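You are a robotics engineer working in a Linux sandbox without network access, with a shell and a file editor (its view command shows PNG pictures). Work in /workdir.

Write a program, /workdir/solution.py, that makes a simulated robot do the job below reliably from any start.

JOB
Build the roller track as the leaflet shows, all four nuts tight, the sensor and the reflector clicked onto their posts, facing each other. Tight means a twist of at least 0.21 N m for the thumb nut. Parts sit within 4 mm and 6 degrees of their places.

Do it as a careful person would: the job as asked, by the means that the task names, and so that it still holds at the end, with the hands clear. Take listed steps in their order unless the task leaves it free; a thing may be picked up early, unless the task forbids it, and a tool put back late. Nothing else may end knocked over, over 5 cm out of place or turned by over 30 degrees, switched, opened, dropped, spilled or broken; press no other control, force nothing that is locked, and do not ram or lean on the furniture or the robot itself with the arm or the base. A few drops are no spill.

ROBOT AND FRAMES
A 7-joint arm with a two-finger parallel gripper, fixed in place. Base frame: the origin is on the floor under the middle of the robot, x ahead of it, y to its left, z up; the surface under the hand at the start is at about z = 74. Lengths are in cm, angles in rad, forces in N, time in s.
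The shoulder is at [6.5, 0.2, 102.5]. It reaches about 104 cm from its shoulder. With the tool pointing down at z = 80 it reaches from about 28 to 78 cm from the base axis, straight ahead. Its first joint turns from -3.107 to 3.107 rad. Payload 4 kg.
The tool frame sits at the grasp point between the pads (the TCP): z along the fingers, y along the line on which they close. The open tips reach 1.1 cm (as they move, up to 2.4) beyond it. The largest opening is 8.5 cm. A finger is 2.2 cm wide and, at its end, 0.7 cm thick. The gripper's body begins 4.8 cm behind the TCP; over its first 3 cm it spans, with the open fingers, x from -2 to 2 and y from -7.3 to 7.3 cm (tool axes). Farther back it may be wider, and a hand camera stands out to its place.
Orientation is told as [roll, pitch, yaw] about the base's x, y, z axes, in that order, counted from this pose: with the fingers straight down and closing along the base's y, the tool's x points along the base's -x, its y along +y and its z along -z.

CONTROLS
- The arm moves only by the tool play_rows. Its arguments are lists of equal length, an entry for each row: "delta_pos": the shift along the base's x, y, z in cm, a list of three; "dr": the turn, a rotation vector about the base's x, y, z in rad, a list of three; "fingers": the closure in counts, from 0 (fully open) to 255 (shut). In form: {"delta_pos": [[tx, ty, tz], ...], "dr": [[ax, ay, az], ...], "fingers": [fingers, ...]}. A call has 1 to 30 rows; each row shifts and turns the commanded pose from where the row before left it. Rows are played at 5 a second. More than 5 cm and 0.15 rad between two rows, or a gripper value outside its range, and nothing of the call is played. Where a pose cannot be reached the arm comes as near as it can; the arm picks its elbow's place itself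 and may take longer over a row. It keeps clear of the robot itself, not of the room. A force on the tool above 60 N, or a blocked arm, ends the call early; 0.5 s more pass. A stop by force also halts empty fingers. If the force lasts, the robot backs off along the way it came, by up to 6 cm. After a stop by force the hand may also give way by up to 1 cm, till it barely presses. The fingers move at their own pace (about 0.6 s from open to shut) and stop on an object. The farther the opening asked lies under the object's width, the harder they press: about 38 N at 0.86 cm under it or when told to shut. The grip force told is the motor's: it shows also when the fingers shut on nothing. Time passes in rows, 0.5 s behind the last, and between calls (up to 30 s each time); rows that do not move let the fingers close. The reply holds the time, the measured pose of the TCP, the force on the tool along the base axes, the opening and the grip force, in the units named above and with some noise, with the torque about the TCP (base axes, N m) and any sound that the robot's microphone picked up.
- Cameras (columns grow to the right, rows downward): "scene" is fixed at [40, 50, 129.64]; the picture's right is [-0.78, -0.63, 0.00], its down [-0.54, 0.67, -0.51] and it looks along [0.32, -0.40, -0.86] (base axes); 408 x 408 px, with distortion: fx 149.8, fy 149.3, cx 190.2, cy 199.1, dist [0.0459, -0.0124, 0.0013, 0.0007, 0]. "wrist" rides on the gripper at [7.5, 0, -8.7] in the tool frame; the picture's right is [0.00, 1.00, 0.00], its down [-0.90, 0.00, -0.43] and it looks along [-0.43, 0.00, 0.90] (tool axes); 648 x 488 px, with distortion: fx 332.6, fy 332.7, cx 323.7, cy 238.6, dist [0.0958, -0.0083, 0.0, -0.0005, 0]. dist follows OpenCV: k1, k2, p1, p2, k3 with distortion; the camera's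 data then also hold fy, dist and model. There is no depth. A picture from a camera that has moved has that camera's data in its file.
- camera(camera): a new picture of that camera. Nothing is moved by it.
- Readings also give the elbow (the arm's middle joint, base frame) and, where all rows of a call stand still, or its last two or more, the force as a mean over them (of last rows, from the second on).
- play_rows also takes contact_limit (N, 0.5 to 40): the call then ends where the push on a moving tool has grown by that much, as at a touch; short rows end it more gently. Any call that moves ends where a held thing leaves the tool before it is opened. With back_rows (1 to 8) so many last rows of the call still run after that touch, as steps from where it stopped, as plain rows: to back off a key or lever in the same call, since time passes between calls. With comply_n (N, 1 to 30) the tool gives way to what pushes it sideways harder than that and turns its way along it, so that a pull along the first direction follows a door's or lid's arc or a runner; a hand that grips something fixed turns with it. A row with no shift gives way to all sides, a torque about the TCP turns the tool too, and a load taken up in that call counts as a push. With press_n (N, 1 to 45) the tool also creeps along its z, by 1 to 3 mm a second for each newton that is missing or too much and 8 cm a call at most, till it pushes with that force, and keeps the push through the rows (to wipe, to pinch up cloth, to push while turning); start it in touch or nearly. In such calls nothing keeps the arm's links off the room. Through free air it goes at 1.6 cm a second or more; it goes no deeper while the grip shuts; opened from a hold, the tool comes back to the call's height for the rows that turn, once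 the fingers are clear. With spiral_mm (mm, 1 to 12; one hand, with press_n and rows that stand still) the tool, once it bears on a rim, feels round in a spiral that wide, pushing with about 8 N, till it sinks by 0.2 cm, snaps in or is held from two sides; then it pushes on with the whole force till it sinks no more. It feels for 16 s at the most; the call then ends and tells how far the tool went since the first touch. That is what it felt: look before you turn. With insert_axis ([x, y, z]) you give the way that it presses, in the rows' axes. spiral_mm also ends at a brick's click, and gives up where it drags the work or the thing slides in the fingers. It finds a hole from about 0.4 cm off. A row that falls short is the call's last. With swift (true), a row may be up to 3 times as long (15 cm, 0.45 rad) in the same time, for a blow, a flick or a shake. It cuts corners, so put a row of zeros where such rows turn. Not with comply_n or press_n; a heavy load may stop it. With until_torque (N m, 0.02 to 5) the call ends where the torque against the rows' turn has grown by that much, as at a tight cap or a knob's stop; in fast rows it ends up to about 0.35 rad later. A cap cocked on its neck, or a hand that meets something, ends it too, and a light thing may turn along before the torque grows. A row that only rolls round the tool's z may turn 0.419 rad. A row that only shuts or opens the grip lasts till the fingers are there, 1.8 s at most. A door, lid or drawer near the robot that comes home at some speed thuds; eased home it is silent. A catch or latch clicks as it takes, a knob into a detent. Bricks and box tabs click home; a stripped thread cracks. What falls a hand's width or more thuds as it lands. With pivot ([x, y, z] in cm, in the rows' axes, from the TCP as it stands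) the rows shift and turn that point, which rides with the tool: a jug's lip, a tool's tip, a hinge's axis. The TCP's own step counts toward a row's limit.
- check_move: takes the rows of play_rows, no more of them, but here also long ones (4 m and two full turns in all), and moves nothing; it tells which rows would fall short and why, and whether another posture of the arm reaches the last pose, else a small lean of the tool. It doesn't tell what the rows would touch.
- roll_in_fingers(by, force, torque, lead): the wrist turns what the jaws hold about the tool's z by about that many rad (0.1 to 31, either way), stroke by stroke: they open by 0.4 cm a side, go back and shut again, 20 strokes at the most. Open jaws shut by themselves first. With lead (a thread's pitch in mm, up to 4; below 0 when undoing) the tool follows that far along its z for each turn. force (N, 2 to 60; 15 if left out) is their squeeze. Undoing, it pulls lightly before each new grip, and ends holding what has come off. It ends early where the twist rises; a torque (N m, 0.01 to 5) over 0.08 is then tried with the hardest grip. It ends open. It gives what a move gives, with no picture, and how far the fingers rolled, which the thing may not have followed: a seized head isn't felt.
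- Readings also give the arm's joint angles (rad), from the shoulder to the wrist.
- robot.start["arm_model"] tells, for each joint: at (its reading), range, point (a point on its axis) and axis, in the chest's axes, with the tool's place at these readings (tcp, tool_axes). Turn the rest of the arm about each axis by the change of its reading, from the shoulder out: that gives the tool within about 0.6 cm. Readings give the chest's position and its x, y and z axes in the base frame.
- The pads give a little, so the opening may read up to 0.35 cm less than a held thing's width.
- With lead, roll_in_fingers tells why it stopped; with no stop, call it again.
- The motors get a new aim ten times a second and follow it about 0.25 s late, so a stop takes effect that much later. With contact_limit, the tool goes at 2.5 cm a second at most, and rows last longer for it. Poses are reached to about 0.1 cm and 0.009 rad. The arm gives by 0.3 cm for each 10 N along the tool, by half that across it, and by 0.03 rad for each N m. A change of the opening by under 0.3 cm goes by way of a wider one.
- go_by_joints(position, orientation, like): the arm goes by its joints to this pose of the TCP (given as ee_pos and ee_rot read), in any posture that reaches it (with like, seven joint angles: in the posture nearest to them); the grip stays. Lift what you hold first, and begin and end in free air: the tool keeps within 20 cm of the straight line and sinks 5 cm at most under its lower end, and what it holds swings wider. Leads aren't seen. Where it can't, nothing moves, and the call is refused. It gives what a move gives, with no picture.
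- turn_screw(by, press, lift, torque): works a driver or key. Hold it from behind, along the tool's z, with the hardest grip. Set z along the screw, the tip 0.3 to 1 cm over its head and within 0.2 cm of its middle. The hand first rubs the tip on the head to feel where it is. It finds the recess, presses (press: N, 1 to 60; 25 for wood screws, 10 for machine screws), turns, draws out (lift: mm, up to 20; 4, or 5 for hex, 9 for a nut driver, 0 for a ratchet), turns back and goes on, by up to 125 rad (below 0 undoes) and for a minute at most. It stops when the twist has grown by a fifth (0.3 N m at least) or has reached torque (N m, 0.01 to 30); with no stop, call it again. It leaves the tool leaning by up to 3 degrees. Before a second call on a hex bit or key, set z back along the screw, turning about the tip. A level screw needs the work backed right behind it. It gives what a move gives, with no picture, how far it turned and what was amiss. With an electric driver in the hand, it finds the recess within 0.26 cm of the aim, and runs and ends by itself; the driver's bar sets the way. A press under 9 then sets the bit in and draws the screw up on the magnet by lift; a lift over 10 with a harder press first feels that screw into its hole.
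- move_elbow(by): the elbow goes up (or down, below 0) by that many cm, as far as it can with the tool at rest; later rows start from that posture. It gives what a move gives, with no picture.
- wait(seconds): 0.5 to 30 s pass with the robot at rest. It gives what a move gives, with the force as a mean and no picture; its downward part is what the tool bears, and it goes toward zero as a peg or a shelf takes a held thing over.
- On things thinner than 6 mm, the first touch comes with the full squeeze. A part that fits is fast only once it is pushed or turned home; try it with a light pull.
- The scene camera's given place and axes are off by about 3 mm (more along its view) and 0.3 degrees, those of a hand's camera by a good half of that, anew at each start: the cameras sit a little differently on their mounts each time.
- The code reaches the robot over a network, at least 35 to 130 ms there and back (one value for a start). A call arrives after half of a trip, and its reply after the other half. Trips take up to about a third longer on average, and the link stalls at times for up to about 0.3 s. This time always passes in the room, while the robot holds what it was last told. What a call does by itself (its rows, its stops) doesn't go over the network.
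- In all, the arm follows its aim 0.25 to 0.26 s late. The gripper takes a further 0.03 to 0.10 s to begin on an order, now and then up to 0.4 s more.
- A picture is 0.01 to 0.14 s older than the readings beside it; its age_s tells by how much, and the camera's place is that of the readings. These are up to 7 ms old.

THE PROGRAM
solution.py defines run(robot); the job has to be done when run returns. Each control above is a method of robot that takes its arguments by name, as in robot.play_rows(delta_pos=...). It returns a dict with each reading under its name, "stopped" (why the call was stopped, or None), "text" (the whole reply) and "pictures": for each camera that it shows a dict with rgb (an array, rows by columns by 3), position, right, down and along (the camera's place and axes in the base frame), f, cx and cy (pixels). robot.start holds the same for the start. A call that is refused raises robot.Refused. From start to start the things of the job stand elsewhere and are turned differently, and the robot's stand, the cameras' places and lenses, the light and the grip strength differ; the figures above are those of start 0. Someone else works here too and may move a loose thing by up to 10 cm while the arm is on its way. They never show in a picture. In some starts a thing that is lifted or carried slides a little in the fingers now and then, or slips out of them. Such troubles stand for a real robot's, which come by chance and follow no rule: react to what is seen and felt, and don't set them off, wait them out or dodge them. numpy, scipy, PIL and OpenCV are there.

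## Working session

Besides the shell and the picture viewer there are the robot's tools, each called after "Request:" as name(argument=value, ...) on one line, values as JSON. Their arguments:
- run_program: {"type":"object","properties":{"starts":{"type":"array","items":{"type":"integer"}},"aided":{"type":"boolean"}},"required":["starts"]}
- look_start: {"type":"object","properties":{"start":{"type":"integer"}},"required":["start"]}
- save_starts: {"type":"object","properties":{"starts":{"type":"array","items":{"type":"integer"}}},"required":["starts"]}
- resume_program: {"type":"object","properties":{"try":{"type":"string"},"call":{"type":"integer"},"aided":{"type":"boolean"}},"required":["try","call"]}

Start 0 reads:
time: 0.0
ee_pos: [42.56, -2.32, 107.31]
ee_rot: [0.0, 0.0, -0.002]
force: [-0.2, 0.0, -0.4]
moment: [0.03, 0.01, -0.01]
grip_width: 8.48
finger_force: 0.0
joint angles: [2.032, -0.654, 1.381, 1.651, 0.642, 1.621, 2.48]
elbow: [18.18, -22.13, 136.16]
chest position: [0.0, -0.0, 102.49]
chest axes: [[1.0, -0.0002, 0.0], [0.0002, 1.0, 0.0], [0.0, 0.0, 1.0]]
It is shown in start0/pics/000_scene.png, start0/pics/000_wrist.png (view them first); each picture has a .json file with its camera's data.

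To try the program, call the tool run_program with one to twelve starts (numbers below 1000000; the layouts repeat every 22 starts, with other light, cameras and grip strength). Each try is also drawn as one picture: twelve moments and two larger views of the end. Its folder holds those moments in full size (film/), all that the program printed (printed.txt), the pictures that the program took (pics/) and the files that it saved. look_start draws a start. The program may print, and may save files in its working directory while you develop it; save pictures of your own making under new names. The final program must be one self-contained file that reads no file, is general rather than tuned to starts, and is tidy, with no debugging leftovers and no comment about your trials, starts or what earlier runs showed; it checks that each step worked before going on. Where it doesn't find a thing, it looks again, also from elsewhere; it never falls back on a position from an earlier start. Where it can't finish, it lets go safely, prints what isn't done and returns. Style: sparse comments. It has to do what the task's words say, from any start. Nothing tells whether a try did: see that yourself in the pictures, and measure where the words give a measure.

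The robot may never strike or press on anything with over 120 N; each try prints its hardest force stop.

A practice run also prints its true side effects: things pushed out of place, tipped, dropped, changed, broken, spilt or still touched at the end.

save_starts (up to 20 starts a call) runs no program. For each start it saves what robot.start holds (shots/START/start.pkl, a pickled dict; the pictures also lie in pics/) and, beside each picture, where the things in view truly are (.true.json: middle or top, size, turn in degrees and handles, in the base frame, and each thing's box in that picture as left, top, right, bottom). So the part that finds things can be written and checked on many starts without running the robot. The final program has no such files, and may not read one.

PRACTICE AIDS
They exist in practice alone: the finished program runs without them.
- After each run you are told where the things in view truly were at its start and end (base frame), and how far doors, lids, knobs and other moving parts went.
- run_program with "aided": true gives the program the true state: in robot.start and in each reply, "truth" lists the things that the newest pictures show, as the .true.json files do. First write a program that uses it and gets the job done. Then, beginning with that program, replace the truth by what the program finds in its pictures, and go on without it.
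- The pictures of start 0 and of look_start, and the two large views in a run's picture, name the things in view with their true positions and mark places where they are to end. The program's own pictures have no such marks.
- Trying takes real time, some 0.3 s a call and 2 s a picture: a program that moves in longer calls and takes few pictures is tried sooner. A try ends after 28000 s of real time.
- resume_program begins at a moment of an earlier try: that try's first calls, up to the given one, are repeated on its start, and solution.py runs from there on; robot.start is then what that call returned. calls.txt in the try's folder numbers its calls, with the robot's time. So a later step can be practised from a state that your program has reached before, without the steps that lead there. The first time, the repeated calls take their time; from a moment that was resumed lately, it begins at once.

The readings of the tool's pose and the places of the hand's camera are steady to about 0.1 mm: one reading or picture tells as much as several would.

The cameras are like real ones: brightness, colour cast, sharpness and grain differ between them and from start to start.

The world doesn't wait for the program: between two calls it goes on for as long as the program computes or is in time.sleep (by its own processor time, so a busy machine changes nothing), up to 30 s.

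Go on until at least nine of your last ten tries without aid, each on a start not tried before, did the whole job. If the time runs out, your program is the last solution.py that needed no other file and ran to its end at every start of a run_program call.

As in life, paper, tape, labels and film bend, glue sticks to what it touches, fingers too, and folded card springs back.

```bash
cd /workdir; ls -laR . | head -50; cat start0/pics/*.json; nproc; free -g; python3 -c "import cv2, scipy, numpy; print(cv2.__version__, scipy.__version__, numpy.__version__)"
```

```text
.:
total 16
drwxr-xr-x  4 agent agent 4096 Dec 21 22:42 .
drwxr-xr-x 22 root  root  4096 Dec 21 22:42 ..
drwxr-xr-x  2 agent agent 4096 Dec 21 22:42 pics
drwxr-xr-x  3 agent agent 4096 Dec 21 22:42 start0

./pics:
total 8
drwxr-xr-x 2 agent agent 4096 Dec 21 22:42 .
drwxr-xr-x 4 agent agent 4096 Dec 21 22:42 ..

./start0:
total 12
drwxr-xr-x 3 agent agent 4096 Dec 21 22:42 .
drwxr-xr-x 4 agent agent 4096 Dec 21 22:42 ..
drwxr-xr-x 2 agent agent 4096 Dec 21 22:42 pics

./start0/pics:
total 668
drwxr-xr-x 2 agent agent   4096 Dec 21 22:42 .
drwxr-xr-x 3 agent agent   4096 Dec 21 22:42 ..
-rw-r--r-- 1 agent agent    272 Jan  1  1970 000_scene.json
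-rw-r--r-- 1 agent agent 253191 Jan  1  1970 000_scene.png
-rw-r--r-- 1 agent agent    268 Jan  1  1970 000_wrist.json
-rw-r--r-- 1 agent agent 412849 Jan  1  1970 000_wrist.png
{"position": [40.0, 50.0, 129.64], "right": [-0.7782, -0.628, 0.0], "down": [-0.5402, 0.6695, -0.5098], "along": [0.3201, -0.3968, -0.8603], "f": 149.8, "cx": 190.2, "cy": 199.1, "fy": 149.3, "dist": [0.0459, -0.0124, 0.0013, 0.0007, 0], "model": "radial", "age_s": 0.084}{"position": [35.04, -2.3, 115.95], "right": [0.0002, 1.0, 0.0003], "down": [0.9029, -0.0003, 0.4298], "along": [0.4298, 0.0002, -0.9029], "f": 332.6, "cx": 323.7, "cy": 238.6, "fy": 332.7, "dist": [0.0958, -0.0083, 0.0, -0.0005, 0], "model": "radial", "age_s": 0.083}2
               total        used        free      shared  buff/cache   available
Mem:               3           0           3           0           0           3
Swap:              0           0           0
4.12.0 1.16.1 2.3.5
```

View /workdir/start0/pics/000_scene.png

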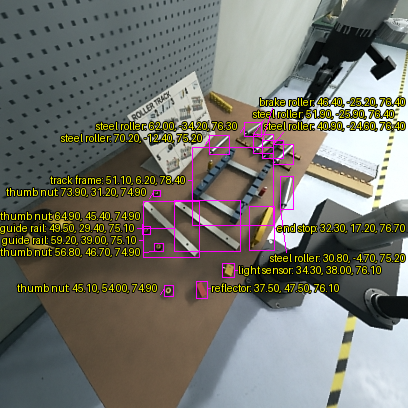

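View /workdir/start0/pics/000_wrist.png

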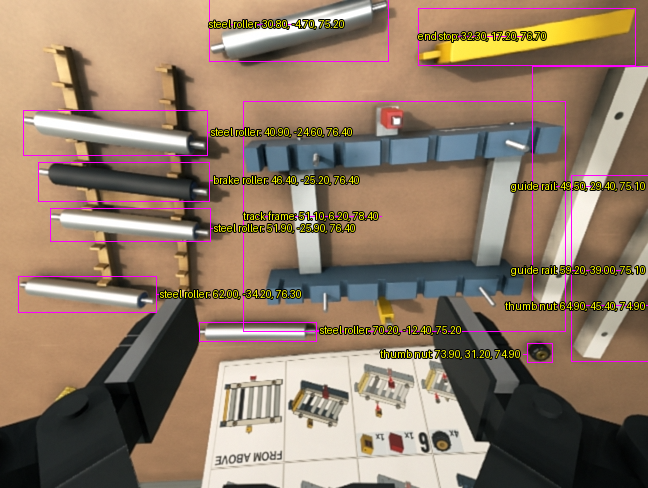

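Request:
save_starts(starts=[0,1,2,3,4,5,6,7,8,9,10,11,12,13,14,15,16,17,18,19])

```text
shots/0: start.pkl, pics/000_scene.true.json, pics/000_wrist.true.json
shots/1: start.pkl, pics/000_scene.true.json, pics/000_wrist.true.json
shots/2: start.pkl, pics/000_scene.true.json, pics/000_wrist.true.json
shots/3: start.pkl, pics/000_scene.true.json, pics/000_wrist.true.json
shots/4: start.pkl, pics/000_scene.true.json, pics/000_wrist.true.json
shots/5: start.pkl, pics/000_scene.true.json, pics/000_wrist.true.json
shots/6: start.pkl, pics/000_scene.true.json, pics/000_wrist.true.json
shots/7: start.pkl, pics/000_scene.true.json, pics/000_wrist.true.json
shots/8: start.pkl, pics/000_scene.true.json, pics/000_wrist.true.json
shots/9: start.pkl, pics/000_scene.true.json, pics/000_wrist.true.json
shots/10: start.pkl, pics/000_scene.true.json, pics/000_wrist.true.json
shots/11: start.pkl, pics/000_scene.true.json, pics/000_wrist.true.json
shots/12: start.pkl, pics/000_scene.true.json, pics/000_wrist.true.json
shots/13: start.pkl, pics/000_scene.true.json, pics/000_wrist.true.json
shots/14: start.pkl, pics/000_scene.true.json, pics/000_wrist.true.json
shots/15: start.pkl, pics/000_scene.true.json, pics/000_wrist.true.json
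shots/16: start.pkl, pics/000_scene.true.json, pics/000_wrist.true.json
shots/17: start.pkl, pics/000_scene.true.json, pics/000_wrist.true.json
shots/18: start.pkl, pics/000_scene.true.json, pics/000_wrist.true.json
shots/19: start.pkl, pics/000_scene.true.json, pics/000_wrist.true.json
```

Request:
look_start(start=1)

```text
time: 0.0
ee_pos: [31.13, 33.85, 107.66]
ee_rot: [0.0, 0.0, 0.0]
force: [0.8, -0.9, 0.4]
moment: [0.01, 0.0, 0.0]
grip_width: 8.51
finger_force: 0.1
joint angles: [0.888, 0.267, -0.054, 1.447, 0.014, 1.428, 2.197]
elbow: [13.33, 8.24, 142.92]
chest position: [0.02, 0.01, 102.46]
chest axes: [[1.0, -0.0002, 0.0], [0.0002, 1.0, 0.0], [0.0, 0.0, 1.0]]
pictures: runs/002_start1/pics/000_scene.png, runs/002_start1/pics/000_wrist.png
```

```bash
cd /workdir; ls -R shots/0 runs; cat shots/0/pics/000_scene.true.json; echo; cat shots/0/pics/000_wrist.true.json; python3 -c "
import pickle
d=pickle.load(open('shots/0/start.pkl','rb'))
for k,v in d.items():
    if k!='pictures': print(k,':',v)
for k,v in d['pictures'].items():
    print(k,{a:(b if a!='rgb' else b.shape) for a,b in v.items()})
"
```

```text
runs:
002_start1

runs/002_start1:
pics

runs/002_start1/pics:
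000_scene.json
000_scene.png
000_wrist.json
000_wrist.png

shots/0:
pics
start.pkl

shots/0/pics:
000_scene.json
000_scene.png
000_scene.true.json
000_wrist.json
000_wrist.png
000_wrist.true.json
{"time_s": 0.0, "things": [{"name": "track frame", "centre": [51.1, 6.2, 78.4], "size": [32.8, 26.6, 8.9], "yaw": -87.0, "tilt": 0, "foot_top_z": [74.0, 82.9], "box": [192, 147, 273, 225]}, {"name": "steel roller", "centre": [30.8, -4.7, 75.2], "size": [18.2, 2.5, 2.5], "yaw": -78.0, "tilt": 0, "foot_top_z": [74.0, 76.5], "box": [280, 176, 293, 209]}, {"name": "steel roller", "centre": [40.9, -24.6, 76.4], "size": [18.2, 2.5, 2.5], "yaw": -97.0, "tilt": 0, "foot_top_z": [75.2, 77.7], "box": [273, 144, 293, 164]}, {"name": "steel roller", "centre": [51.9, -25.9, 76.4], "size": [18.2, 2.5, 2.5], "yaw": -97.0, "tilt": 0, "foot_top_z": [75.2, 77.7], "box": [253, 134, 273, 153]}, {"name": "steel roller", "centre": [62.0, -34.2, 76.3], "size": [18.2, 2.5, 2.5], "yaw": 85.0, "tilt": 8, "foot_top_z": [73.8, 78.8], "box": [244, 122, 261, 136]}, {"name": "brake roller", "centre": [46.4, -25.2, 76.4], "size": [18.2, 2.5, 2.5], "yaw": -97.0, "tilt": 0, "foot_top_z": [75.2, 77.7], "box": [262, 140, 283, 158]}, {"name": "steel roller", "centre": [70.2, -12.4, 75.2], "size": [18.2, 2.5, 2.5], "yaw": -91.0, "tilt": 0, "foot_top_z": [74.0, 76.5], "box": [209, 135, 229, 154]}, {"name": "guide rail", "centre": [49.5, 29.4, 75.1], "size": [29.0, 2.4, 2.2], "yaw": 0.0, "tilt": 0, "foot_top_z": [74.0, 76.2], "box": [174, 200, 240, 251]}, {"name": "guide rail", "centre": [59.2, 39.0, 75.1], "size": [29.0, 2.4, 2.2], "yaw": -5.0, "tilt": 0, "foot_top_z": [74.0, 76.2], "box": [143, 201, 199, 257]}, {"name": "end stop", "centre": [32.3, 17.2, 76.7], "size": [1.8, 18.4, 5.5], "yaw": 6.0, "tilt": 0, "foot_top_z":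 [74.0, 79.5], "box": [249, 206, 274, 250]}, {"name": "thumb nut", "centre": [56.8, 46.7, 74.9], "size": [2.8, 2.8, 1.8], "yaw": 158.0, "tilt": 0, "foot_top_z": [74.0, 75.7], "box": [154, 243, 163, 251]}, {"name": "thumb nut", "centre": [45.1, 54.0, 74.9], "size": [2.8, 2.8, 1.8], "yaw": -35.0, "tilt": 0, "foot_top_z": [74.0, 75.7], "box": [164, 285, 173, 296]}, {"name": "thumb nut", "centre": [64.9, 45.4, 74.9], "size": [2.8, 2.8, 1.8], "yaw": -116.0, "tilt": 0, "foot_top_z": [74.0, 75.7], "box": [142, 226, 150, 234]}, {"name": "thumb nut", "centre": [73.9, 31.2, 74.9], "size": [2.8, 2.8, 1.8], "yaw": 51.0, "tilt": 0, "foot_top_z": [74.0, 75.7], "box": [153, 190, 160, 196]}, {"name": "light sensor", "centre": [34.3, 38.0, 76.1], "size": [3.0, 2.9, 4.2], "yaw": -78.0, "tilt": 0, "foot_top_z": [74.0, 78.2], "box": [222, 263, 234, 277]}, {"name": "reflector", "centre": [37.5, 47.5, 76.1], "size": [3.6, 1.8, 4.2], "yaw": 155.0, "tilt": 0, "foot_top_z": [74.0, 78.2], "box": [196, 281, 207, 298]}]}
{"time_s": 0.0, "things": [{"name": "track frame", "centre": [51.1, 6.2, 78.4], "size": [32.8, 26.6, 8.9], "yaw": -87.0, "tilt": 0, "foot_top_z": [74.0, 82.9], "box": [243, 101, 565, 331]}, {"name": "steel roller", "centre": [30.8, -4.7, 75.2], "size": [18.2, 2.5, 2.5], "yaw": -78.0, "tilt": 0, "foot_top_z": [74.0, 76.5], "box": [209, -8, 388, 61]}, {"name": "steel roller", "centre": [40.9, -24.6, 76.4], "size": [18.2, 2.5, 2.5], "yaw": -97.0, "tilt": 0, "foot_top_z": [75.2, 77.7], "box": [23, 110, 207, 155]}, {"name": "steel roller", "centre": [51.9, -25.9, 76.4], "size": [18.2, 2.5, 2.5], "yaw": -97.0, "tilt": 0, "foot_top_z": [75.2, 77.7], "box": [50, 208, 210, 241]}, {"name": "steel roller", "centre": [62.0, -34.2, 76.3], "size": [18.2, 2.5, 2.5], "yaw": 85.0, "tilt": 8, "foot_top_z":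 [73.8, 78.8], "box": [18, 276, 156, 312]}, {"name": "brake roller", "centre": [46.4, -25.2, 76.4], "size": [18.2, 2.5, 2.5], "yaw": -97.0, "tilt": 0, "foot_top_z": [75.2, 77.7], "box": [38, 162, 209, 201]}, {"name": "steel roller", "centre": [70.2, -12.4, 75.2], "size": [18.2, 2.5, 2.5], "yaw": -91.0, "tilt": 0, "foot_top_z": [74.0, 76.5], "box": [199, 322, 316, 341]}, {"name": "guide rail", "centre": [49.5, 29.4, 75.1], "size": [29.0, 2.4, 2.2], "yaw": 0.0, "tilt": 0, "foot_top_z": [74.0, 76.2], "box": [532, 66, 652, 305]}, {"name": "guide rail", "centre": [59.2, 39.0, 75.1], "size": [29.0, 2.4, 2.2], "yaw": -5.0, "tilt": 0, "foot_top_z": [74.0, 76.2], "box": [571, 175, 670, 361]}, {"name": "end stop", "centre": [32.3, 17.2, 76.7], "size": [1.8, 18.4, 5.5], "yaw": 6.0, "tilt": 0, "foot_top_z": [74.0, 79.5], "box": [418, 8, 635, 65]}, {"name": "thumb nut", "centre": [56.8, 46.7, 74.9], "size": [2.8, 2.8, 1.8], "yaw": 158.0, "tilt": 0, "foot_top_z": [74.0, 75.7]}, {"name": "thumb nut", "centre": [45.1, 54.0, 74.9], "size": [2.8, 2.8, 1.8], "yaw": -35.0, "tilt": 0, "foot_top_z": [74.0, 75.7]}, {"name": "thumb nut", "centre": [64.9, 45.4, 74.9], "size": [2.8, 2.8, 1.8], "yaw": -116.0, "tilt": 0, "foot_top_z": [74.0, 75.7], "box": [651, 295, 668, 316]}, {"name": "thumb nut", "centre": [73.9, 31.2, 74.9], "size": [2.8, 2.8, 1.8], "yaw": 51.0, "tilt": 0, "foot_top_z": [74.0, 75.7], "box": [527, 343, 552, 362]}, {"name": "light sensor", "centre": [34.3, 38.0, 76.1], "size": [3.0, 2.9, 4.2], "yaw": -78.0, "tilt": 0, "foot_top_z": [74.0, 78.2]}, {"name": "reflector", "centre": [37.5, 47.5, 76.1], "size": [3.6, 1.8, 4.2], "yaw": 155.0, "tilt": 0, "foot_top_z": [74.0, 78.2]}]}stopped : None
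text : time: 0.0
ee_pos: [42.56, -2.32, 107.31]
ee_rot: [0.0, 0.0, -0.002]
force: [-0.2, 0.0, -0.4]
moment: [0.03, 0.01, -0.01]
grip_width: 8.48
finger_force: 0.0
joint angles: [2.032, -0.654, 1.381, 1.651, 0.642, 1.621, 2.48]
elbow: [18.18, -22.13, 136.16]
chest position: [0.0, -0.0, 102.49]
chest axes: [[1.0, -0.0002, 0.0], [0.0002, 1.0, 0.0], [0.0, 0.0, 1.0]]
time : 0.0
ee_pos : [42.56, -2.32, 107.31]
ee_rot : [0.0, 0.0, -0.002]
force : [-0.2, 0.0, -0.4]
moment : [0.03, 0.01, -0.01]
grip_width : 8.48
finger_force : 0.0
joint angles : [2.032, -0.654, 1.381, 1.651, 0.642, 1.621, 2.48]
elbow : [18.18, -22.13, 136.16]
chest position : [0.0, -0.0, 102.49]
chest axes : [[1.0, -0.0002, 0.0], [0.0002, 1.0, 0.0], [0.0, 0.0, 1.0]]
arm_model : {'at': [2.03209, -0.65432, 1.38056, 1.65056, 0.64176, 1.62193, 2.47994], 'range': [[-3.05433, 3.05433], [-2.19911, 2.19911], [-3.05433, 3.05433], [0.03491, 2.53073], [-3.05433, 3.05433], [-2.04204, 2.04204], [-3.05433, 3.05433]], 'point': [[6.0, 0.0, -12.84], [6.48, 0.24, 0.0], [12.75, -10.94, 16.69], [18.12, -22.02, 33.77], [34.22, -8.85, 35.22], [42.56, -2.34, 35.77], [42.56, -2.32, 19.02]], 'axis': [[0.0, 0.0, 1.0], [-0.8955, -0.4451, 0.0], [-0.2709, 0.545, -0.7935], [-0.5162, 0.6135, 0.5976], [-0.7883, -0.6131, -0.0516], [-0.6139, 0.7894, -0.0002], [-0.0005, -0.0001, 1.0]], 'slides': [False, False, False, False, False, False, False], 'tcp': [42.57, -2.32, 4.82], 'tool_axes': [[-1.0, 0.0007, -0.0005], [0.0007, 1.0, 0.0001], [0.0005, 0.0001, -1.0]]}
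scene {'position': array([ 40.  ,  50.  , 129.64]), 'right': array([-0.7782, -0.628 ,  0.    ]), 'down': array([-0.5402,  0.6695, -0.5098]), 'along': array([ 0.3201, -0.3968, -0.8603]), 'f': 149.8, 'cx': 190.2, 'cy': 199.1, 'fy': 149.3, 'dist': array([ 0.0459, -0.0124,  0.0013,  0.0007,  0.    ]), 'model': 'radial', 'age_s': 0.084, 'rgb': (408, 408, 3)}
wrist {'position': array([ 35.04,  -2.3 , 115.95]), 'right': array([2.e-04, 1.e+00, 3.e-04]), 'down': array([ 9.029e-01, -3.000e-04,  4.298e-01]), 'along': array([ 4.298e-01,  2.000e-04, -9.029e-01]), 'f': 332.6, 'cx': 323.7, 'cy': 238.6, 'fy': 332.7, 'dist': array([ 0.0958, -0.0083,  0.    , -0.0005,  0.    ]), 'model': 'radial', 'age_s': 0.083, 'rgb': (488, 648, 3)}
```

View /workdir/runs/002_start1/pics/000_scene.png

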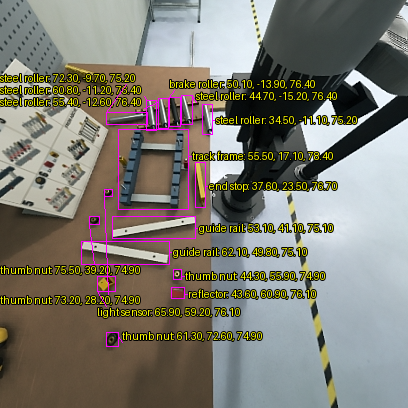

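View /workdir/runs/002_start1/pics/000_wrist.png

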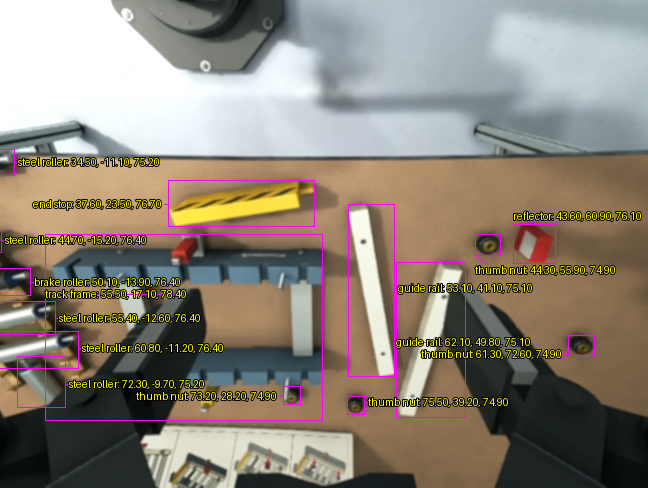

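```bash
cd /workdir; mkdir -p tools view; cat > tools/mont.py <<'E'
import sys, cv2, numpy as np
def mont(files, out, cols=2, scale=1.0, labels=None):
    ims=[cv2.imread(f) if isinstance(f,str) else f for f in files]
    ims=[cv2.resize(i,None,fx=scale,fy=scale,interpolation=cv2.INTER_CUBIC if scale>1 else cv2.INTER_AREA) for i in ims]
    h=max(i.shape[0] for i in ims); w=max(i.shape[1] for i in ims)
    rows=(len(ims)+cols-1)//cols
    M=np.zeros((rows*h,cols*w,3),np.uint8)
    for k,i in enumerate(ims):
        i=i.copy()
        lab=labels[k] if labels else (files[k][-28:] if isinstance(files[k],str) else str(k))
        cv2.putText(i,str(lab),(3,14),0,0.45,(0,255,255),1)
        M[k//cols*h:k//cols*h+i.shape[0],k%cols*w:k%cols*w+i.shape[1]]=i
    cv2.imwrite(out,M)
if __name__=='__main__':
    mont(sys.argv[4:],sys.argv[1],int(sys.argv[2]),float(sys.argv[3]))
E
python3 tools/mont.py view/a.png 4 1 $(for i in 0 1 2 3 4 5 6 7 8 9 10 11; do echo shots/$i/pics/000_scene.png; done)
python3 tools/mont.py view/b.png 3 0.9 $(for i in 2 3 4 5 6 7 8 9 10; do echo shots/$i/pics/000_wrist.png; done)
python3 - <<'E'
import json,pickle
for s in range(20):
    d=pickle.load(open(f'shots/{s}/start.pkl','rb'))
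    t=json.load(open(f'shots/{s}/pics/000_scene.true.json'))['things']
    print('---',s,d['ee_pos'],d['ee_rot'],d['chest position'], 'scene',d['pictures']['scene']['position'],d['pictures']['scene']['rgb'].shape,d['pictures']['scene']['f'], 'wrist',d['pictures']['wrist']['rgb'].shape,d['pictures']['wrist']['f'],d['pictures']['wrist']['dist'])
    if s<6:
      for x in t: print('  ',x['name'],x['centre'],x['size'],x['yaw'],x['tilt'])
E
```

```text
--- 0 [42.56, -2.32, 107.31] [0.0, 0.0, -0.002] [0.0, -0.0, 102.49] scene [ 40.    50.   129.64] (408, 408, 3) 149.8 wrist (488, 648, 3) 332.6 [ 0.0958 -0.0083  0.     -0.0005  0.    ]
   track frame [51.1, 6.2, 78.4] [32.8, 26.6, 8.9] -87.0 0
   steel roller [30.8, -4.7, 75.2] [18.2, 2.5, 2.5] -78.0 0
   steel roller [40.9, -24.6, 76.4] [18.2, 2.5, 2.5] -97.0 0
   steel roller [51.9, -25.9, 76.4] [18.2, 2.5, 2.5] -97.0 0
   steel roller [62.0, -34.2, 76.3] [18.2, 2.5, 2.5] 85.0 8
   brake roller [46.4, -25.2, 76.4] [18.2, 2.5, 2.5] -97.0 0
   steel roller [70.2, -12.4, 75.2] [18.2, 2.5, 2.5] -91.0 0
   guide rail [49.5, 29.4, 75.1] [29.0, 2.4, 2.2] 0.0 0
   guide rail [59.2, 39.0, 75.1] [29.0, 2.4, 2.2] -5.0 0
   end stop [32.3, 17.2, 76.7] [1.8, 18.4, 5.5] 6.0 0
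   thumb nut [56.8, 46.7, 74.9] [2.8, 2.8, 1.8] 158.0 0
   thumb nut [45.1, 54.0, 74.9] [2.8, 2.8, 1.8] -35.0 0
   thumb nut [64.9, 45.4, 74.9] [2.8, 2.8, 1.8] -116.0 0
   thumb nut [73.9, 31.2, 74.9] [2.8, 2.8, 1.8] 51.0 0
   light sensor [34.3, 38.0, 76.1] [3.0, 2.9, 4.2] -78.0 0
   reflector [37.5, 47.5, 76.1] [3.6, 1.8, 4.2] 155.0 0
--- 1 [31.13, 33.85, 107.66] [0.0, 0.0, 0.0] [0.02, 0.01, 102.46] scene [ 40.    50.   129.64] (408, 408, 3) 151.3 wrist (488, 648, 3) 332.6 [ 0.0958 -0.0083  0.     -0.0005  0.    ]
   track frame [55.5, 17.1, 78.4] [32.8, 26.6, 8.9] -91.0 0
   steel roller [34.5, -11.1, 75.2] [18.2, 2.5, 2.5] -81.0 0
   steel roller [44.7, -15.2, 76.4] [18.2, 2.5, 2.5] -76.0 0
   steel roller [55.4, -12.6, 76.4] [18.2, 2.5, 2.5] -76.0 0
   steel roller [60.8, -11.2, 76.4] [18.2, 2.5, 2.5] -76.0 0
   brake roller [50.1, -13.9, 76.4] [18.2, 2.5, 2.5] -76.0 0
   steel roller [72.3, -9.7, 75.2] [18.2, 2.5, 2.5] -166.0 0
   guide rail [53.1, 41.1, 75.1] [29.0, 2.4, 2.2] 12.0 0
   guide rail [62.1, 49.8, 75.1] [29.0, 2.4, 2.2] -7.0 0
   end stop [37.6, 23.5, 76.7] [1.8, 18.4, 5.5] 9.0 0
   thumb nut [44.3, 55.9, 74.9] [2.8, 2.8, 1.8] -88.0 0
   thumb nut [75.5, 39.2, 74.9] [2.8, 2.8, 1.8] 108.0 0
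   thumb nut [73.2, 28.2, 74.9] [2.8, 2.8, 1.8] 47.0 0
   thumb nut [61.3, 72.6, 74.9] [2.8, 2.8, 1.8] 80.0 0
   light sensor [65.9, 59.2, 76.1] [3.0, 2.9, 4.2] -41.0 0
   reflector [43.6, 60.9, 76.1] [3.6, 1.8, 4.2] 177.0 0
--- 2 [34.53, -30.36, 107.85] [0.0, 0.0, 0.0] [-0.0, -0.0, 102.47] scene [ 22.    65.   129.65] (408, 408, 3) 167.3 wrist (488, 648, 3) 332.6 [ 0.0958 -0.0083  0.     -0.0005  0.    ]
   track frame [57.6, 0.9, 78.4] [32.8, 26.6, 8.9] -93.0 0
   steel roller [32.4, -22.6, 75.2] [18.2, 2.5, 2.5] 89.0 0
   steel roller [41.6, -31.1, 76.4] [18.2, 2.5, 2.5] -101.0 0
   steel roller [52.4, -33.2, 76.4] [18.2, 2.5, 2.5] -101.0 0
   steel roller [57.8, -34.3, 76.4] [18.2, 2.5, 2.5] -101.0 0
   brake roller [47.0, -32.2, 76.4] [18.2, 2.5, 2.5] -101.0 0
   steel roller [72.0, -38.6, 75.2] [18.2, 2.5, 2.5] -155.0 0
   guide rail [45.4, 23.2, 75.1] [29.0, 2.4, 2.2] 7.0 0
   guide rail [50.7, 30.1, 75.1] [29.0, 2.4, 2.2] -1.0 0
   end stop [34.3, 2.4, 76.7] [1.8, 18.4, 5.5] 18.0 0
   thumb nut [51.9, 39.6, 74.9] [2.8, 2.8, 1.8] 170.0 0
   thumb nut [68.0, 37.9, 74.9] [2.8, 2.8, 1.8] 107.0 0
   thumb nut [32.0, 34.3, 74.9] [2.8, 2.8, 1.8] 120.0 0
   thumb nut [34.6, 47.0, 74.9] [2.8, 2.8, 1.8] 179.0 0
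   light sensor [35.1, 40.7, 76.1] [3.0, 2.9, 4.2] 142.0 0
   reflector [61.3, 54.5, 76.1] [3.6, 1.8, 4.2] -86.0 0
--- 3 [35.68, 28.97, 107.78] [0.002, 0.0, -0.002] [-0.0, 0.02, 102.48] scene [ 40.  -50.  145.7] (408, 408, 3) 195.5 wrist (488, 648, 3) 332.6 [ 0.0958 -0.0083  0.     -0.0005  0.    ]
   track frame [64.0, 5.7, 78.4] [32.8, 26.6, 8.9] 85.0 0
   steel roller [51.8, -24.5, 76.4] [18.2, 2.5, 2.5] -96.0 0
   steel roller [57.3, -25.1, 76.4] [18.2, 2.5, 2.5] -96.0 0
   steel roller [68.2, -26.3, 76.4] [18.2, 2.5, 2.5] -96.0 0
   steel roller [73.7, -26.9, 76.4] [18.2, 2.5, 2.5] -96.0 0
   brake roller [62.7, -25.7, 76.4] [18.2, 2.5, 2.5] -96.0 0
   steel roller [85.8, -30.1, 75.2] [18.2, 2.5, 2.5] 52.0 0
   guide rail [59.3, 27.0, 75.1] [29.0, 2.4, 2.2] -1.0 0
   guide rail [66.1, 37.4, 75.1] [29.0, 2.4, 2.2] 6.0 0
   end stop [44.3, 5.3, 76.7] [1.8, 18.4, 5.5] -5.0 0
   thumb nut [74.7, 50.0, 74.9] [2.8, 2.8, 1.8] -146.0 0
   thumb nut [47.5, 32.0, 74.9] [2.8, 2.8, 1.8] -80.0 0
   thumb nut [42.5, 35.9, 74.9] [2.8, 2.8, 1.8] -18.0 0
   thumb nut [58.1, 55.7, 74.9] [2.8, 2.8, 1.8] 13.0 0
   light sensor [46.5, 45.4, 76.1] [3.0, 2.9, 4.2] 92.0 0
   reflector [61.0, 46.6, 76.1] [3.6, 1.8, 4.2] -33.0 0
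--- 4 [42.0, 18.71, 106.88] [0.0, 0.0, 0.0] [-0.0, 0.01, 102.48] scene [  5.   -50.   145.75] (408, 408, 3) 184.2 wrist (488, 648, 3) 332.6 [ 0.0958 -0.0083  0.     -0.0005  0.    ]
   track frame [66.4, -1.0, 78.4] [32.8, 26.6, 8.9] 93.0 0
   steel roller [42.4, -32.4, 75.2] [18.2, 2.5, 2.5] 91.0 0
   steel roller [51.5, -32.4, 76.4] [18.2, 2.5, 2.5] -91.0 0
   steel roller [62.5, -32.6, 76.4] [18.2, 2.5, 2.5] -91.0 0
   steel roller [68.0, -32.7, 76.4] [18.2, 2.5, 2.5] -91.0 0
   brake roller [57.0, -32.5, 76.4] [18.2, 2.5, 2.5] -91.0 0
   steel roller [82.1, -32.5, 75.2] [18.2, 2.5, 2.5] -77.0 0
   guide rail [57.5, 25.2, 75.1] [29.0, 2.4, 2.2] -5.0 0
   guide rail [58.1, 47.5, 75.1] [29.0, 2.4, 2.2] 81.0 0
   end stop [47.7, -9.9, 76.7] [1.8, 18.4, 5.5] -3.0 0
   thumb nut [48.0, 16.5, 74.9] [2.8, 2.8, 1.8] -150.0 0
   thumb nut [79.1, 26.2, 74.9] [2.8, 2.8, 1.8] 174.0 0
   thumb nut [69.7, 30.6, 74.9] [2.8, 2.8, 1.8] 0.0 0
   thumb nut [67.3, 36.1, 74.9] [2.8, 2.8, 1.8] -148.0 0
   light sensor [68.1, 50.2, 76.1] [3.0, 2.9, 4.2] 41.0 0
   reflector [41.4, 46.2, 76.1] [3.6, 1.8, 4.2] 162.0 0
--- 5 [48.18, 25.8, 106.42] [0.002, 0.0, -0.002] [0.01, -0.01, 102.47] scene [ 40.   -65.   145.65] (408, 408, 3) 163.4 wrist (488, 648, 3) 332.6 [ 0.0958 -0.0083  0.     -0.0005  0.    ]
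   track frame [67.8, 1.9, 78.4] [32.8, 26.6, 8.9] -91.0 0
   steel roller [45.3, -15.1, 75.2] [18.2, 2.5, 2.5] 92.0 0
   steel roller [56.9, -25.5, 76.4] [18.2, 2.5, 2.5] -93.0 0
   steel roller [67.9, -26.1, 76.4] [18.2, 2.5, 2.5] -93.0 0
   steel roller [72.8, -36.1, 76.0] [18.2, 2.5, 2.5] 87.0 6
   brake roller [62.4, -25.8, 76.4] [18.2, 2.5, 2.5] -93.0 0
   steel roller [78.9, -26.7, 76.4] [18.2, 2.5, 2.5] -93.0 0
   guide rail [56.0, 23.2, 75.1] [29.0, 2.4, 2.2] 5.0 0
   guide rail [59.9, 28.3, 75.1] [29.0, 2.4, 2.2] 0.0 0
   end stop [45.3, 5.3, 76.7] [1.8, 18.4, 5.5] 24.0 0
   thumb nut [49.7, 43.4, 74.9] [2.8, 2.8, 1.8] -144.0 0
   thumb nut [47.1, 37.5, 74.9] [2.8, 2.8, 1.8] 139.0 0
   thumb nut [64.5, 34.9, 74.9] [2.8, 2.8, 1.8] -65.0 0
   thumb nut [78.7, 29.6, 74.9] [2.8, 2.8, 1.8] 85.0 0
   light sensor [76.0, 23.2, 76.1] [3.0, 2.9, 4.2] -127.0 0
   reflector [50.0, 52.8, 76.1] [3.6, 1.8, 4.2] 131.0 0
--- 6 [43.02, 16.21, 102.03] [0.0, 0.0, 0.0] [0.01, 0.02, 102.47] scene [ 22.   -65.   129.64] (408, 408, 3) 212.2 wrist (488, 648, 3) 332.6 [ 0.0958 -0.0083  0.     -0.0005  0.    ]
--- 7 [44.53, 12.65, 101.62] [0.0, -0.002, 0.0] [0.01, -0.01, 102.48] scene [ 22.    65.   129.65] (408, 408, 3) 176.6 wrist (488, 648, 3) 332.6 [ 0.0958 -0.0083  0.     -0.0005  0.    ]
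--- 8 [45.95, 1.79, 110.08] [0.0, 0.0, 0.0] [0.02, 0.02, 102.47] scene [ 22.    65.   145.64] (408, 408, 3) 165.2 wrist (488, 648, 3) 332.6 [ 0.0958 -0.0083  0.     -0.0005  0.    ]
--- 9 [48.49, -7.69, 108.92] [-0.001, 0.0, 0.0] [0.01, 0.01, 102.48] scene [ 40.    65.   145.64] (408, 408, 3) 152.0 wrist (488, 648, 3) 332.6 [ 0.0958 -0.0083  0.     -0.0005  0.    ]
--- 10 [17.24, -44.19, 102.59] [0.0, 0.0, 0.0] [-0.02, -0.0, 102.48] scene [ 22.   -65.   129.65] (408, 408, 3) 154.0 wrist (488, 648, 3) 332.6 [ 0.0958 -0.0083  0.     -0.0005  0.    ]
--- 11 [44.06, 15.11, 108.32] [0.002, -0.002, -0.002] [0.01, 0.01, 102.48] scene [  5.    50.   129.64] (408, 408, 3) 202.4 wrist (488, 648, 3) 332.6 [ 0.0958 -0.0083  0.     -0.0005  0.    ]
--- 12 [52.82, -12.77, 102.6] [0.0, 0.0, 0.0] [0.0, -0.0, 102.48] scene [ 22.    50.   145.74] (408, 408, 3) 167.2 wrist (488, 648, 3) 332.6 [ 0.0958 -0.0083  0.     -0.0005  0.    ]
--- 13 [34.23, 24.53, 108.23] [0.0, 0.0, 0.0] [0.01, 0.01, 102.48] scene [ 40.   -65.   129.64] (408, 408, 3) 191.1 wrist (488, 648, 3) 332.6 [ 0.0958 -0.0083  0.     -0.0005  0.    ]
--- 14 [49.73, -20.8, 101.42] [0.0, -0.002, 0.0] [0.01, -0.0, 102.48] scene [  5.    50.   145.64] (408, 408, 3) 185.6 wrist (488, 648, 3) 332.6 [ 0.0958 -0.0083  0.     -0.0005  0.    ]
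--- 15 [42.79, -12.75, 107.08] [0.0, 0.0, 0.0] [-0.02, 0.0, 102.47] scene [  5.    50.   145.64] (408, 408, 3) 183.1 wrist (488, 648, 3) 332.6 [ 0.0958 -0.0083  0.     -0.0005  0.    ]
--- 16 [42.35, 17.91, 107.25] [0.0, 0.0, 0.0] [0.01, 0.0, 102.48] scene [ 40.   -50.   129.74] (408, 408, 3) 156.6 wrist (488, 648, 3) 332.6 [ 0.0958 -0.0083  0.     -0.0005  0.    ]
--- 17 [45.12, -15.72, 107.93] [0.0, 0.0, 0.0] [0.0, -0.01, 102.48] scene [ 22.   50.  129.7] (408, 408, 3) 158.5 wrist (488, 648, 3) 332.6 [ 0.0958 -0.0083  0.     -0.0005  0.    ]
--- 18 [33.34, 31.66, 108.19] [0.0, 0.0, 0.0] [-0.0, -0.01, 102.48] scene [ 40.   -65.   145.65] (408, 408, 3) 185.4 wrist (488, 648, 3) 332.6 [ 0.0958 -0.0083  0.     -0.0005  0.    ]
--- 19 [41.86, 19.03, 102.09] [0.0, 0.0, 0.0] [-0.01, -0.0, 102.5] scene [  5.   -50.   145.64] (408, 408, 3) 217.2 wrist (488, 648, 3) 332.6 [ 0.0958 -0.0083  0.     -0.0005  0.    ]
```

View /workdir/view/a.png

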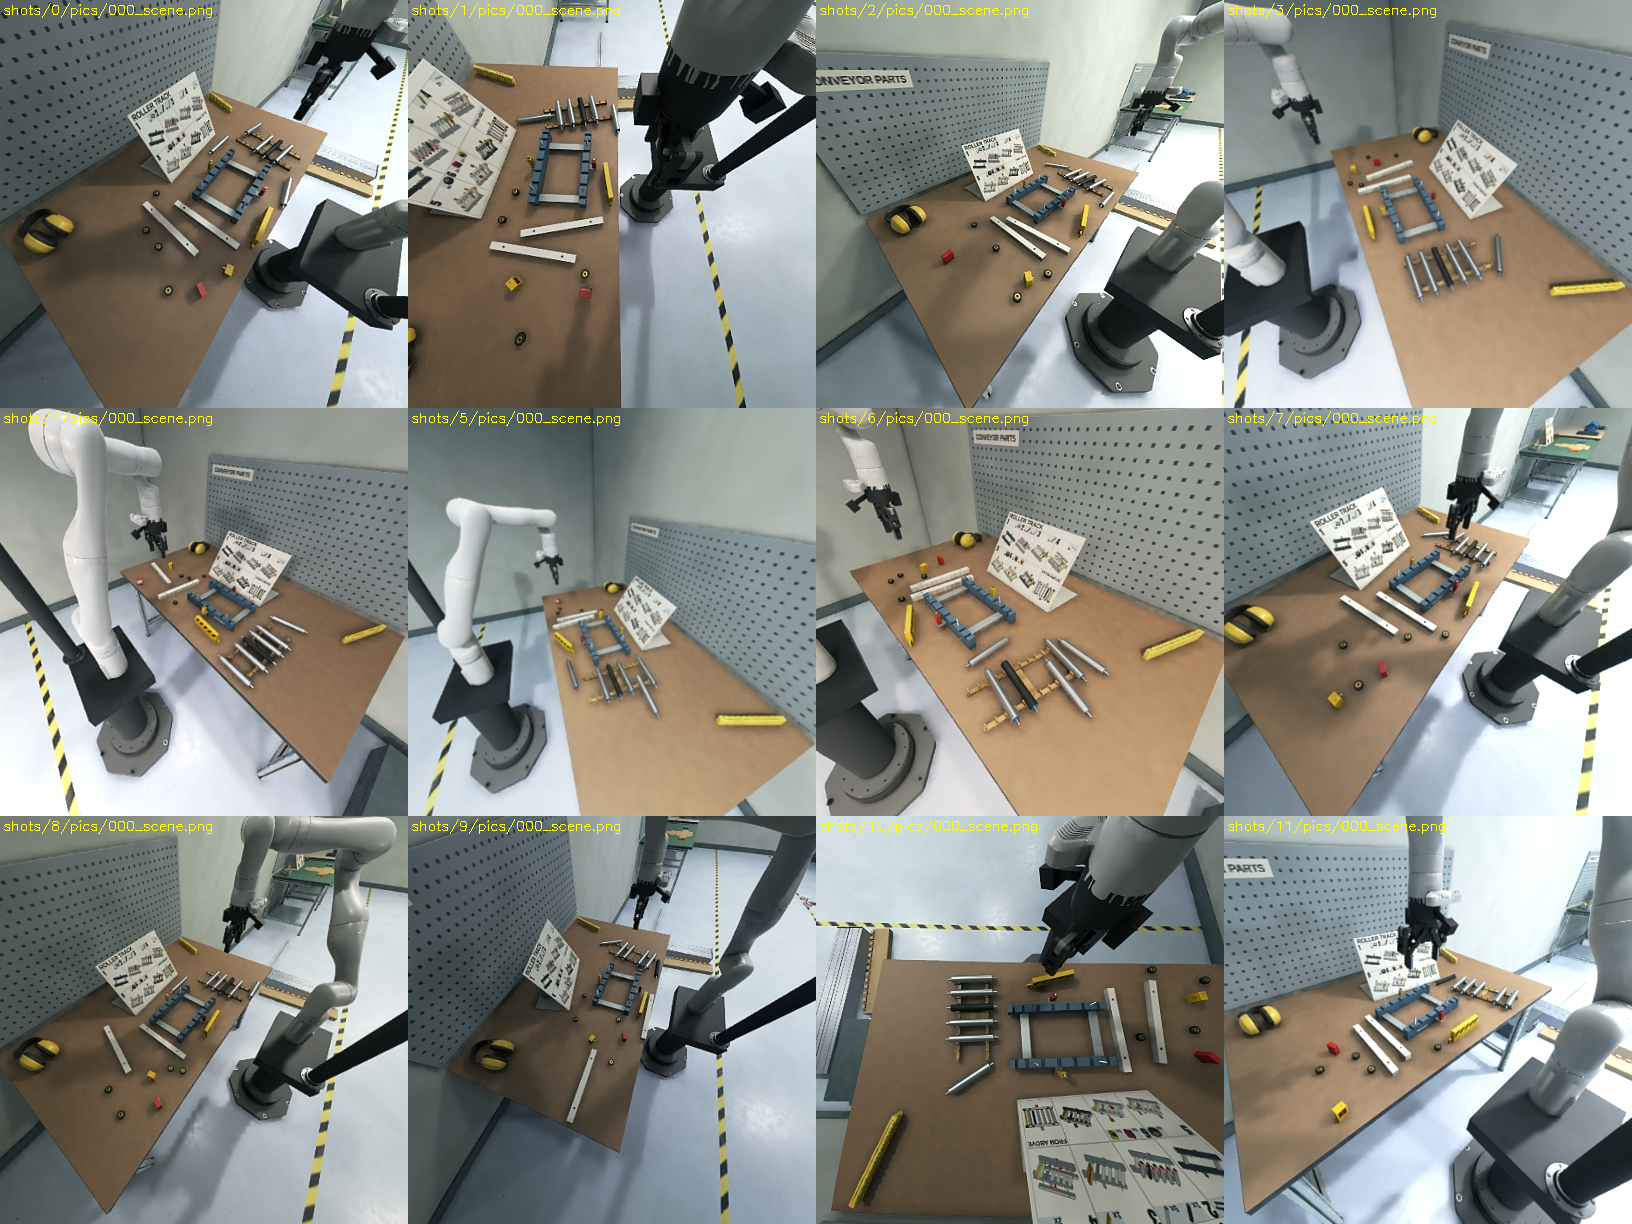

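View /workdir/view/b.png

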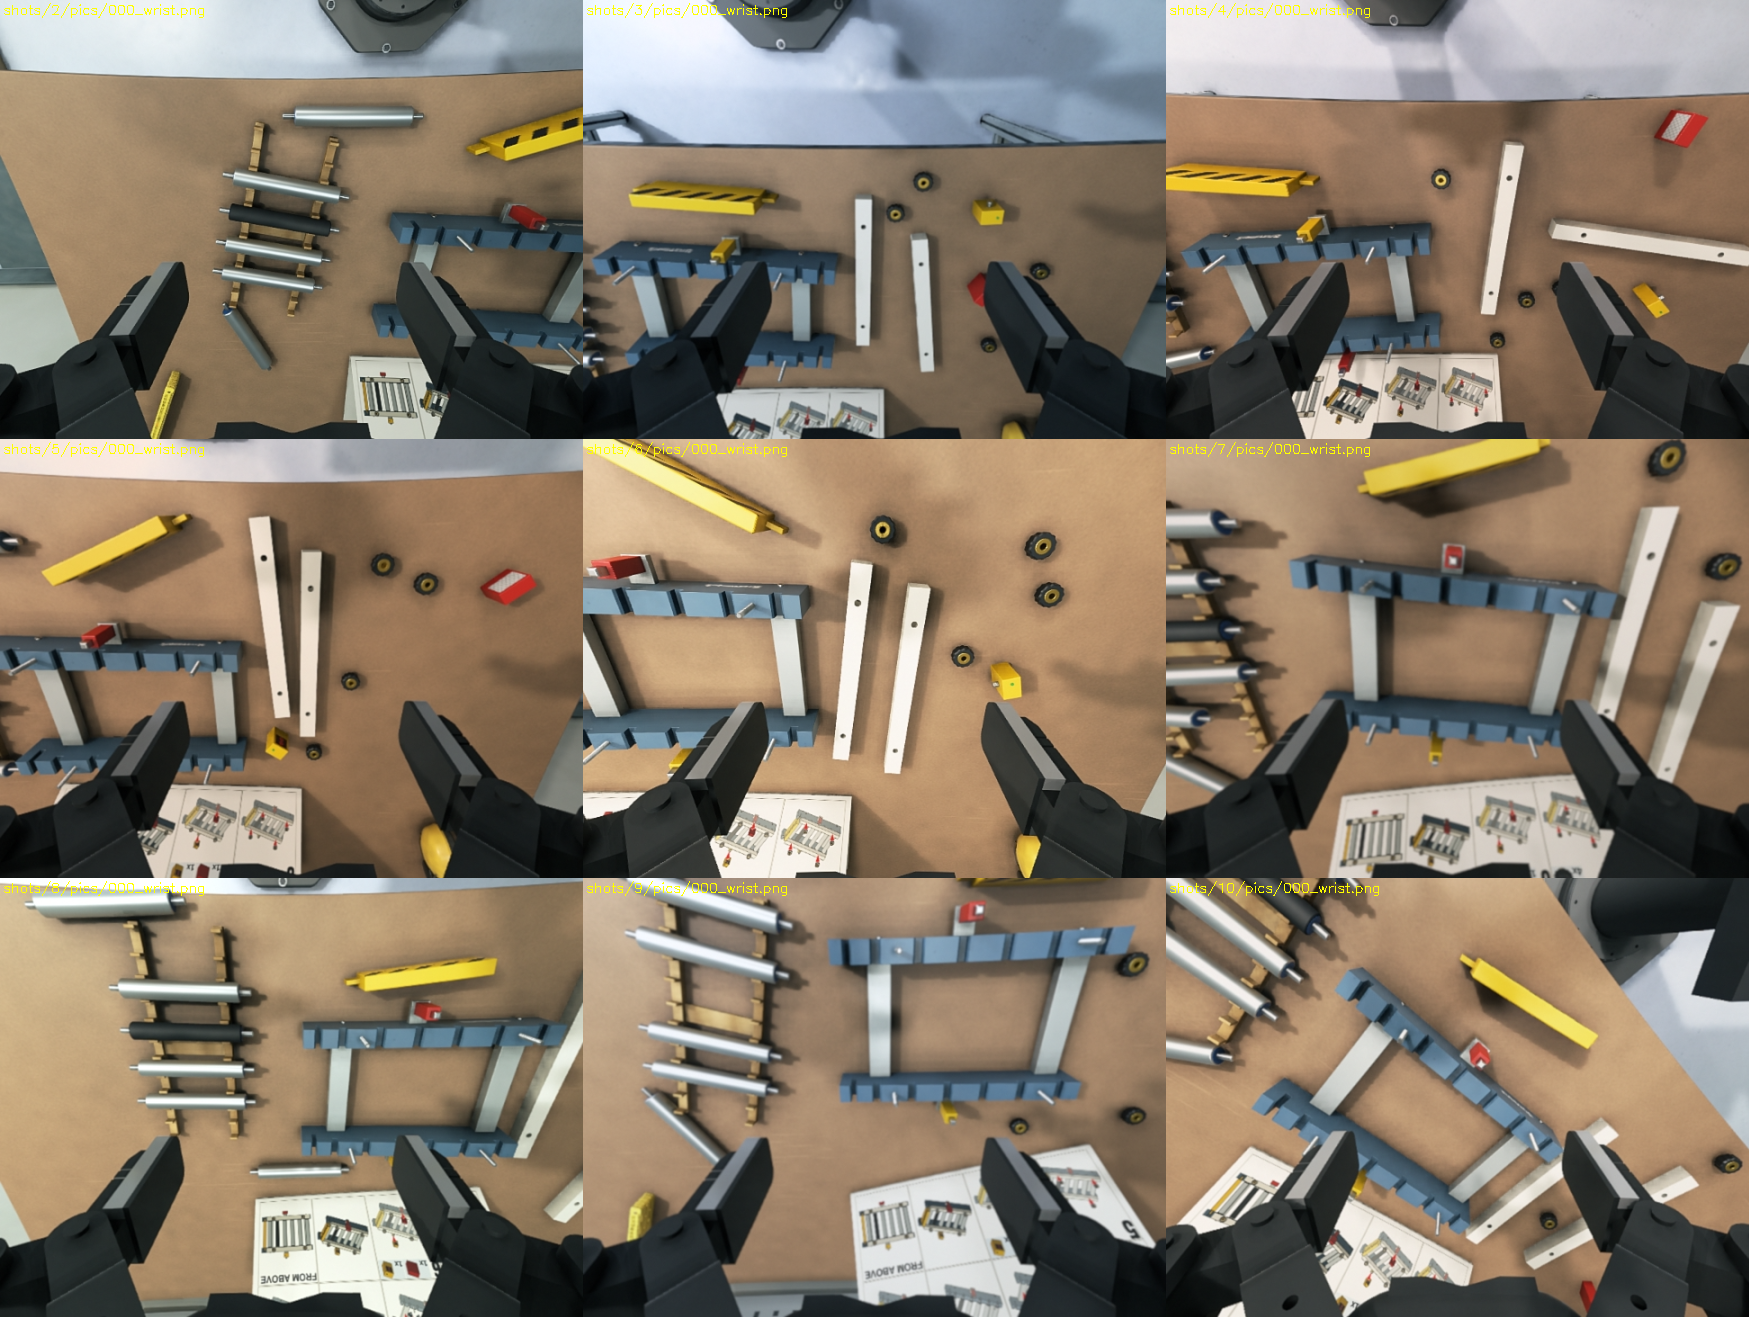

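Request:
save_starts(starts=[20,21,22,23,24,25,26,27,28,29,30,31,32,33,34,35,36,37,38,39])

```text
shots/20: start.pkl, pics/000_scene.true.json, pics/000_wrist.true.json
shots/21: start.pkl, pics/000_scene.true.json, pics/000_wrist.true.json
shots/22: start.pkl, pics/000_scene.true.json, pics/000_wrist.true.json
shots/23: start.pkl, pics/000_scene.true.json, pics/000_wrist.true.json
shots/24: start.pkl, pics/000_scene.true.json, pics/000_wrist.true.json
shots/25: start.pkl, pics/000_scene.true.json, pics/000_wrist.true.json
shots/26: start.pkl, pics/000_scene.true.json, pics/000_wrist.true.json
shots/27: start.pkl, pics/000_scene.true.json, pics/000_wrist.true.json
shots/28: start.pkl, pics/000_scene.true.json, pics/000_wrist.true.json
shots/29: start.pkl, pics/000_scene.true.json, pics/000_wrist.true.json
shots/30: start.pkl, pics/000_scene.true.json, pics/000_wrist.true.json
shots/31: start.pkl, pics/000_scene.true.json, pics/000_wrist.true.json
shots/32: start.pkl, pics/000_scene.true.json, pics/000_wrist.true.json
shots/33: start.pkl, pics/000_scene.true.json, pics/000_wrist.true.json
shots/34: start.pkl, pics/000_scene.true.json, pics/000_wrist.true.json
shots/35: start.pkl, pics/000_scene.true.json, pics/000_wrist.true.json
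shots/36: start.pkl, pics/000_scene.true.json, pics/000_wrist.true.json
shots/37: start.pkl, pics/000_scene.true.json, pics/000_wrist.true.json
shots/38: start.pkl, pics/000_scene.true.json, pics/000_wrist.true.json
shots/39: start.pkl, pics/000_scene.true.json, pics/000_wrist.true.json
```

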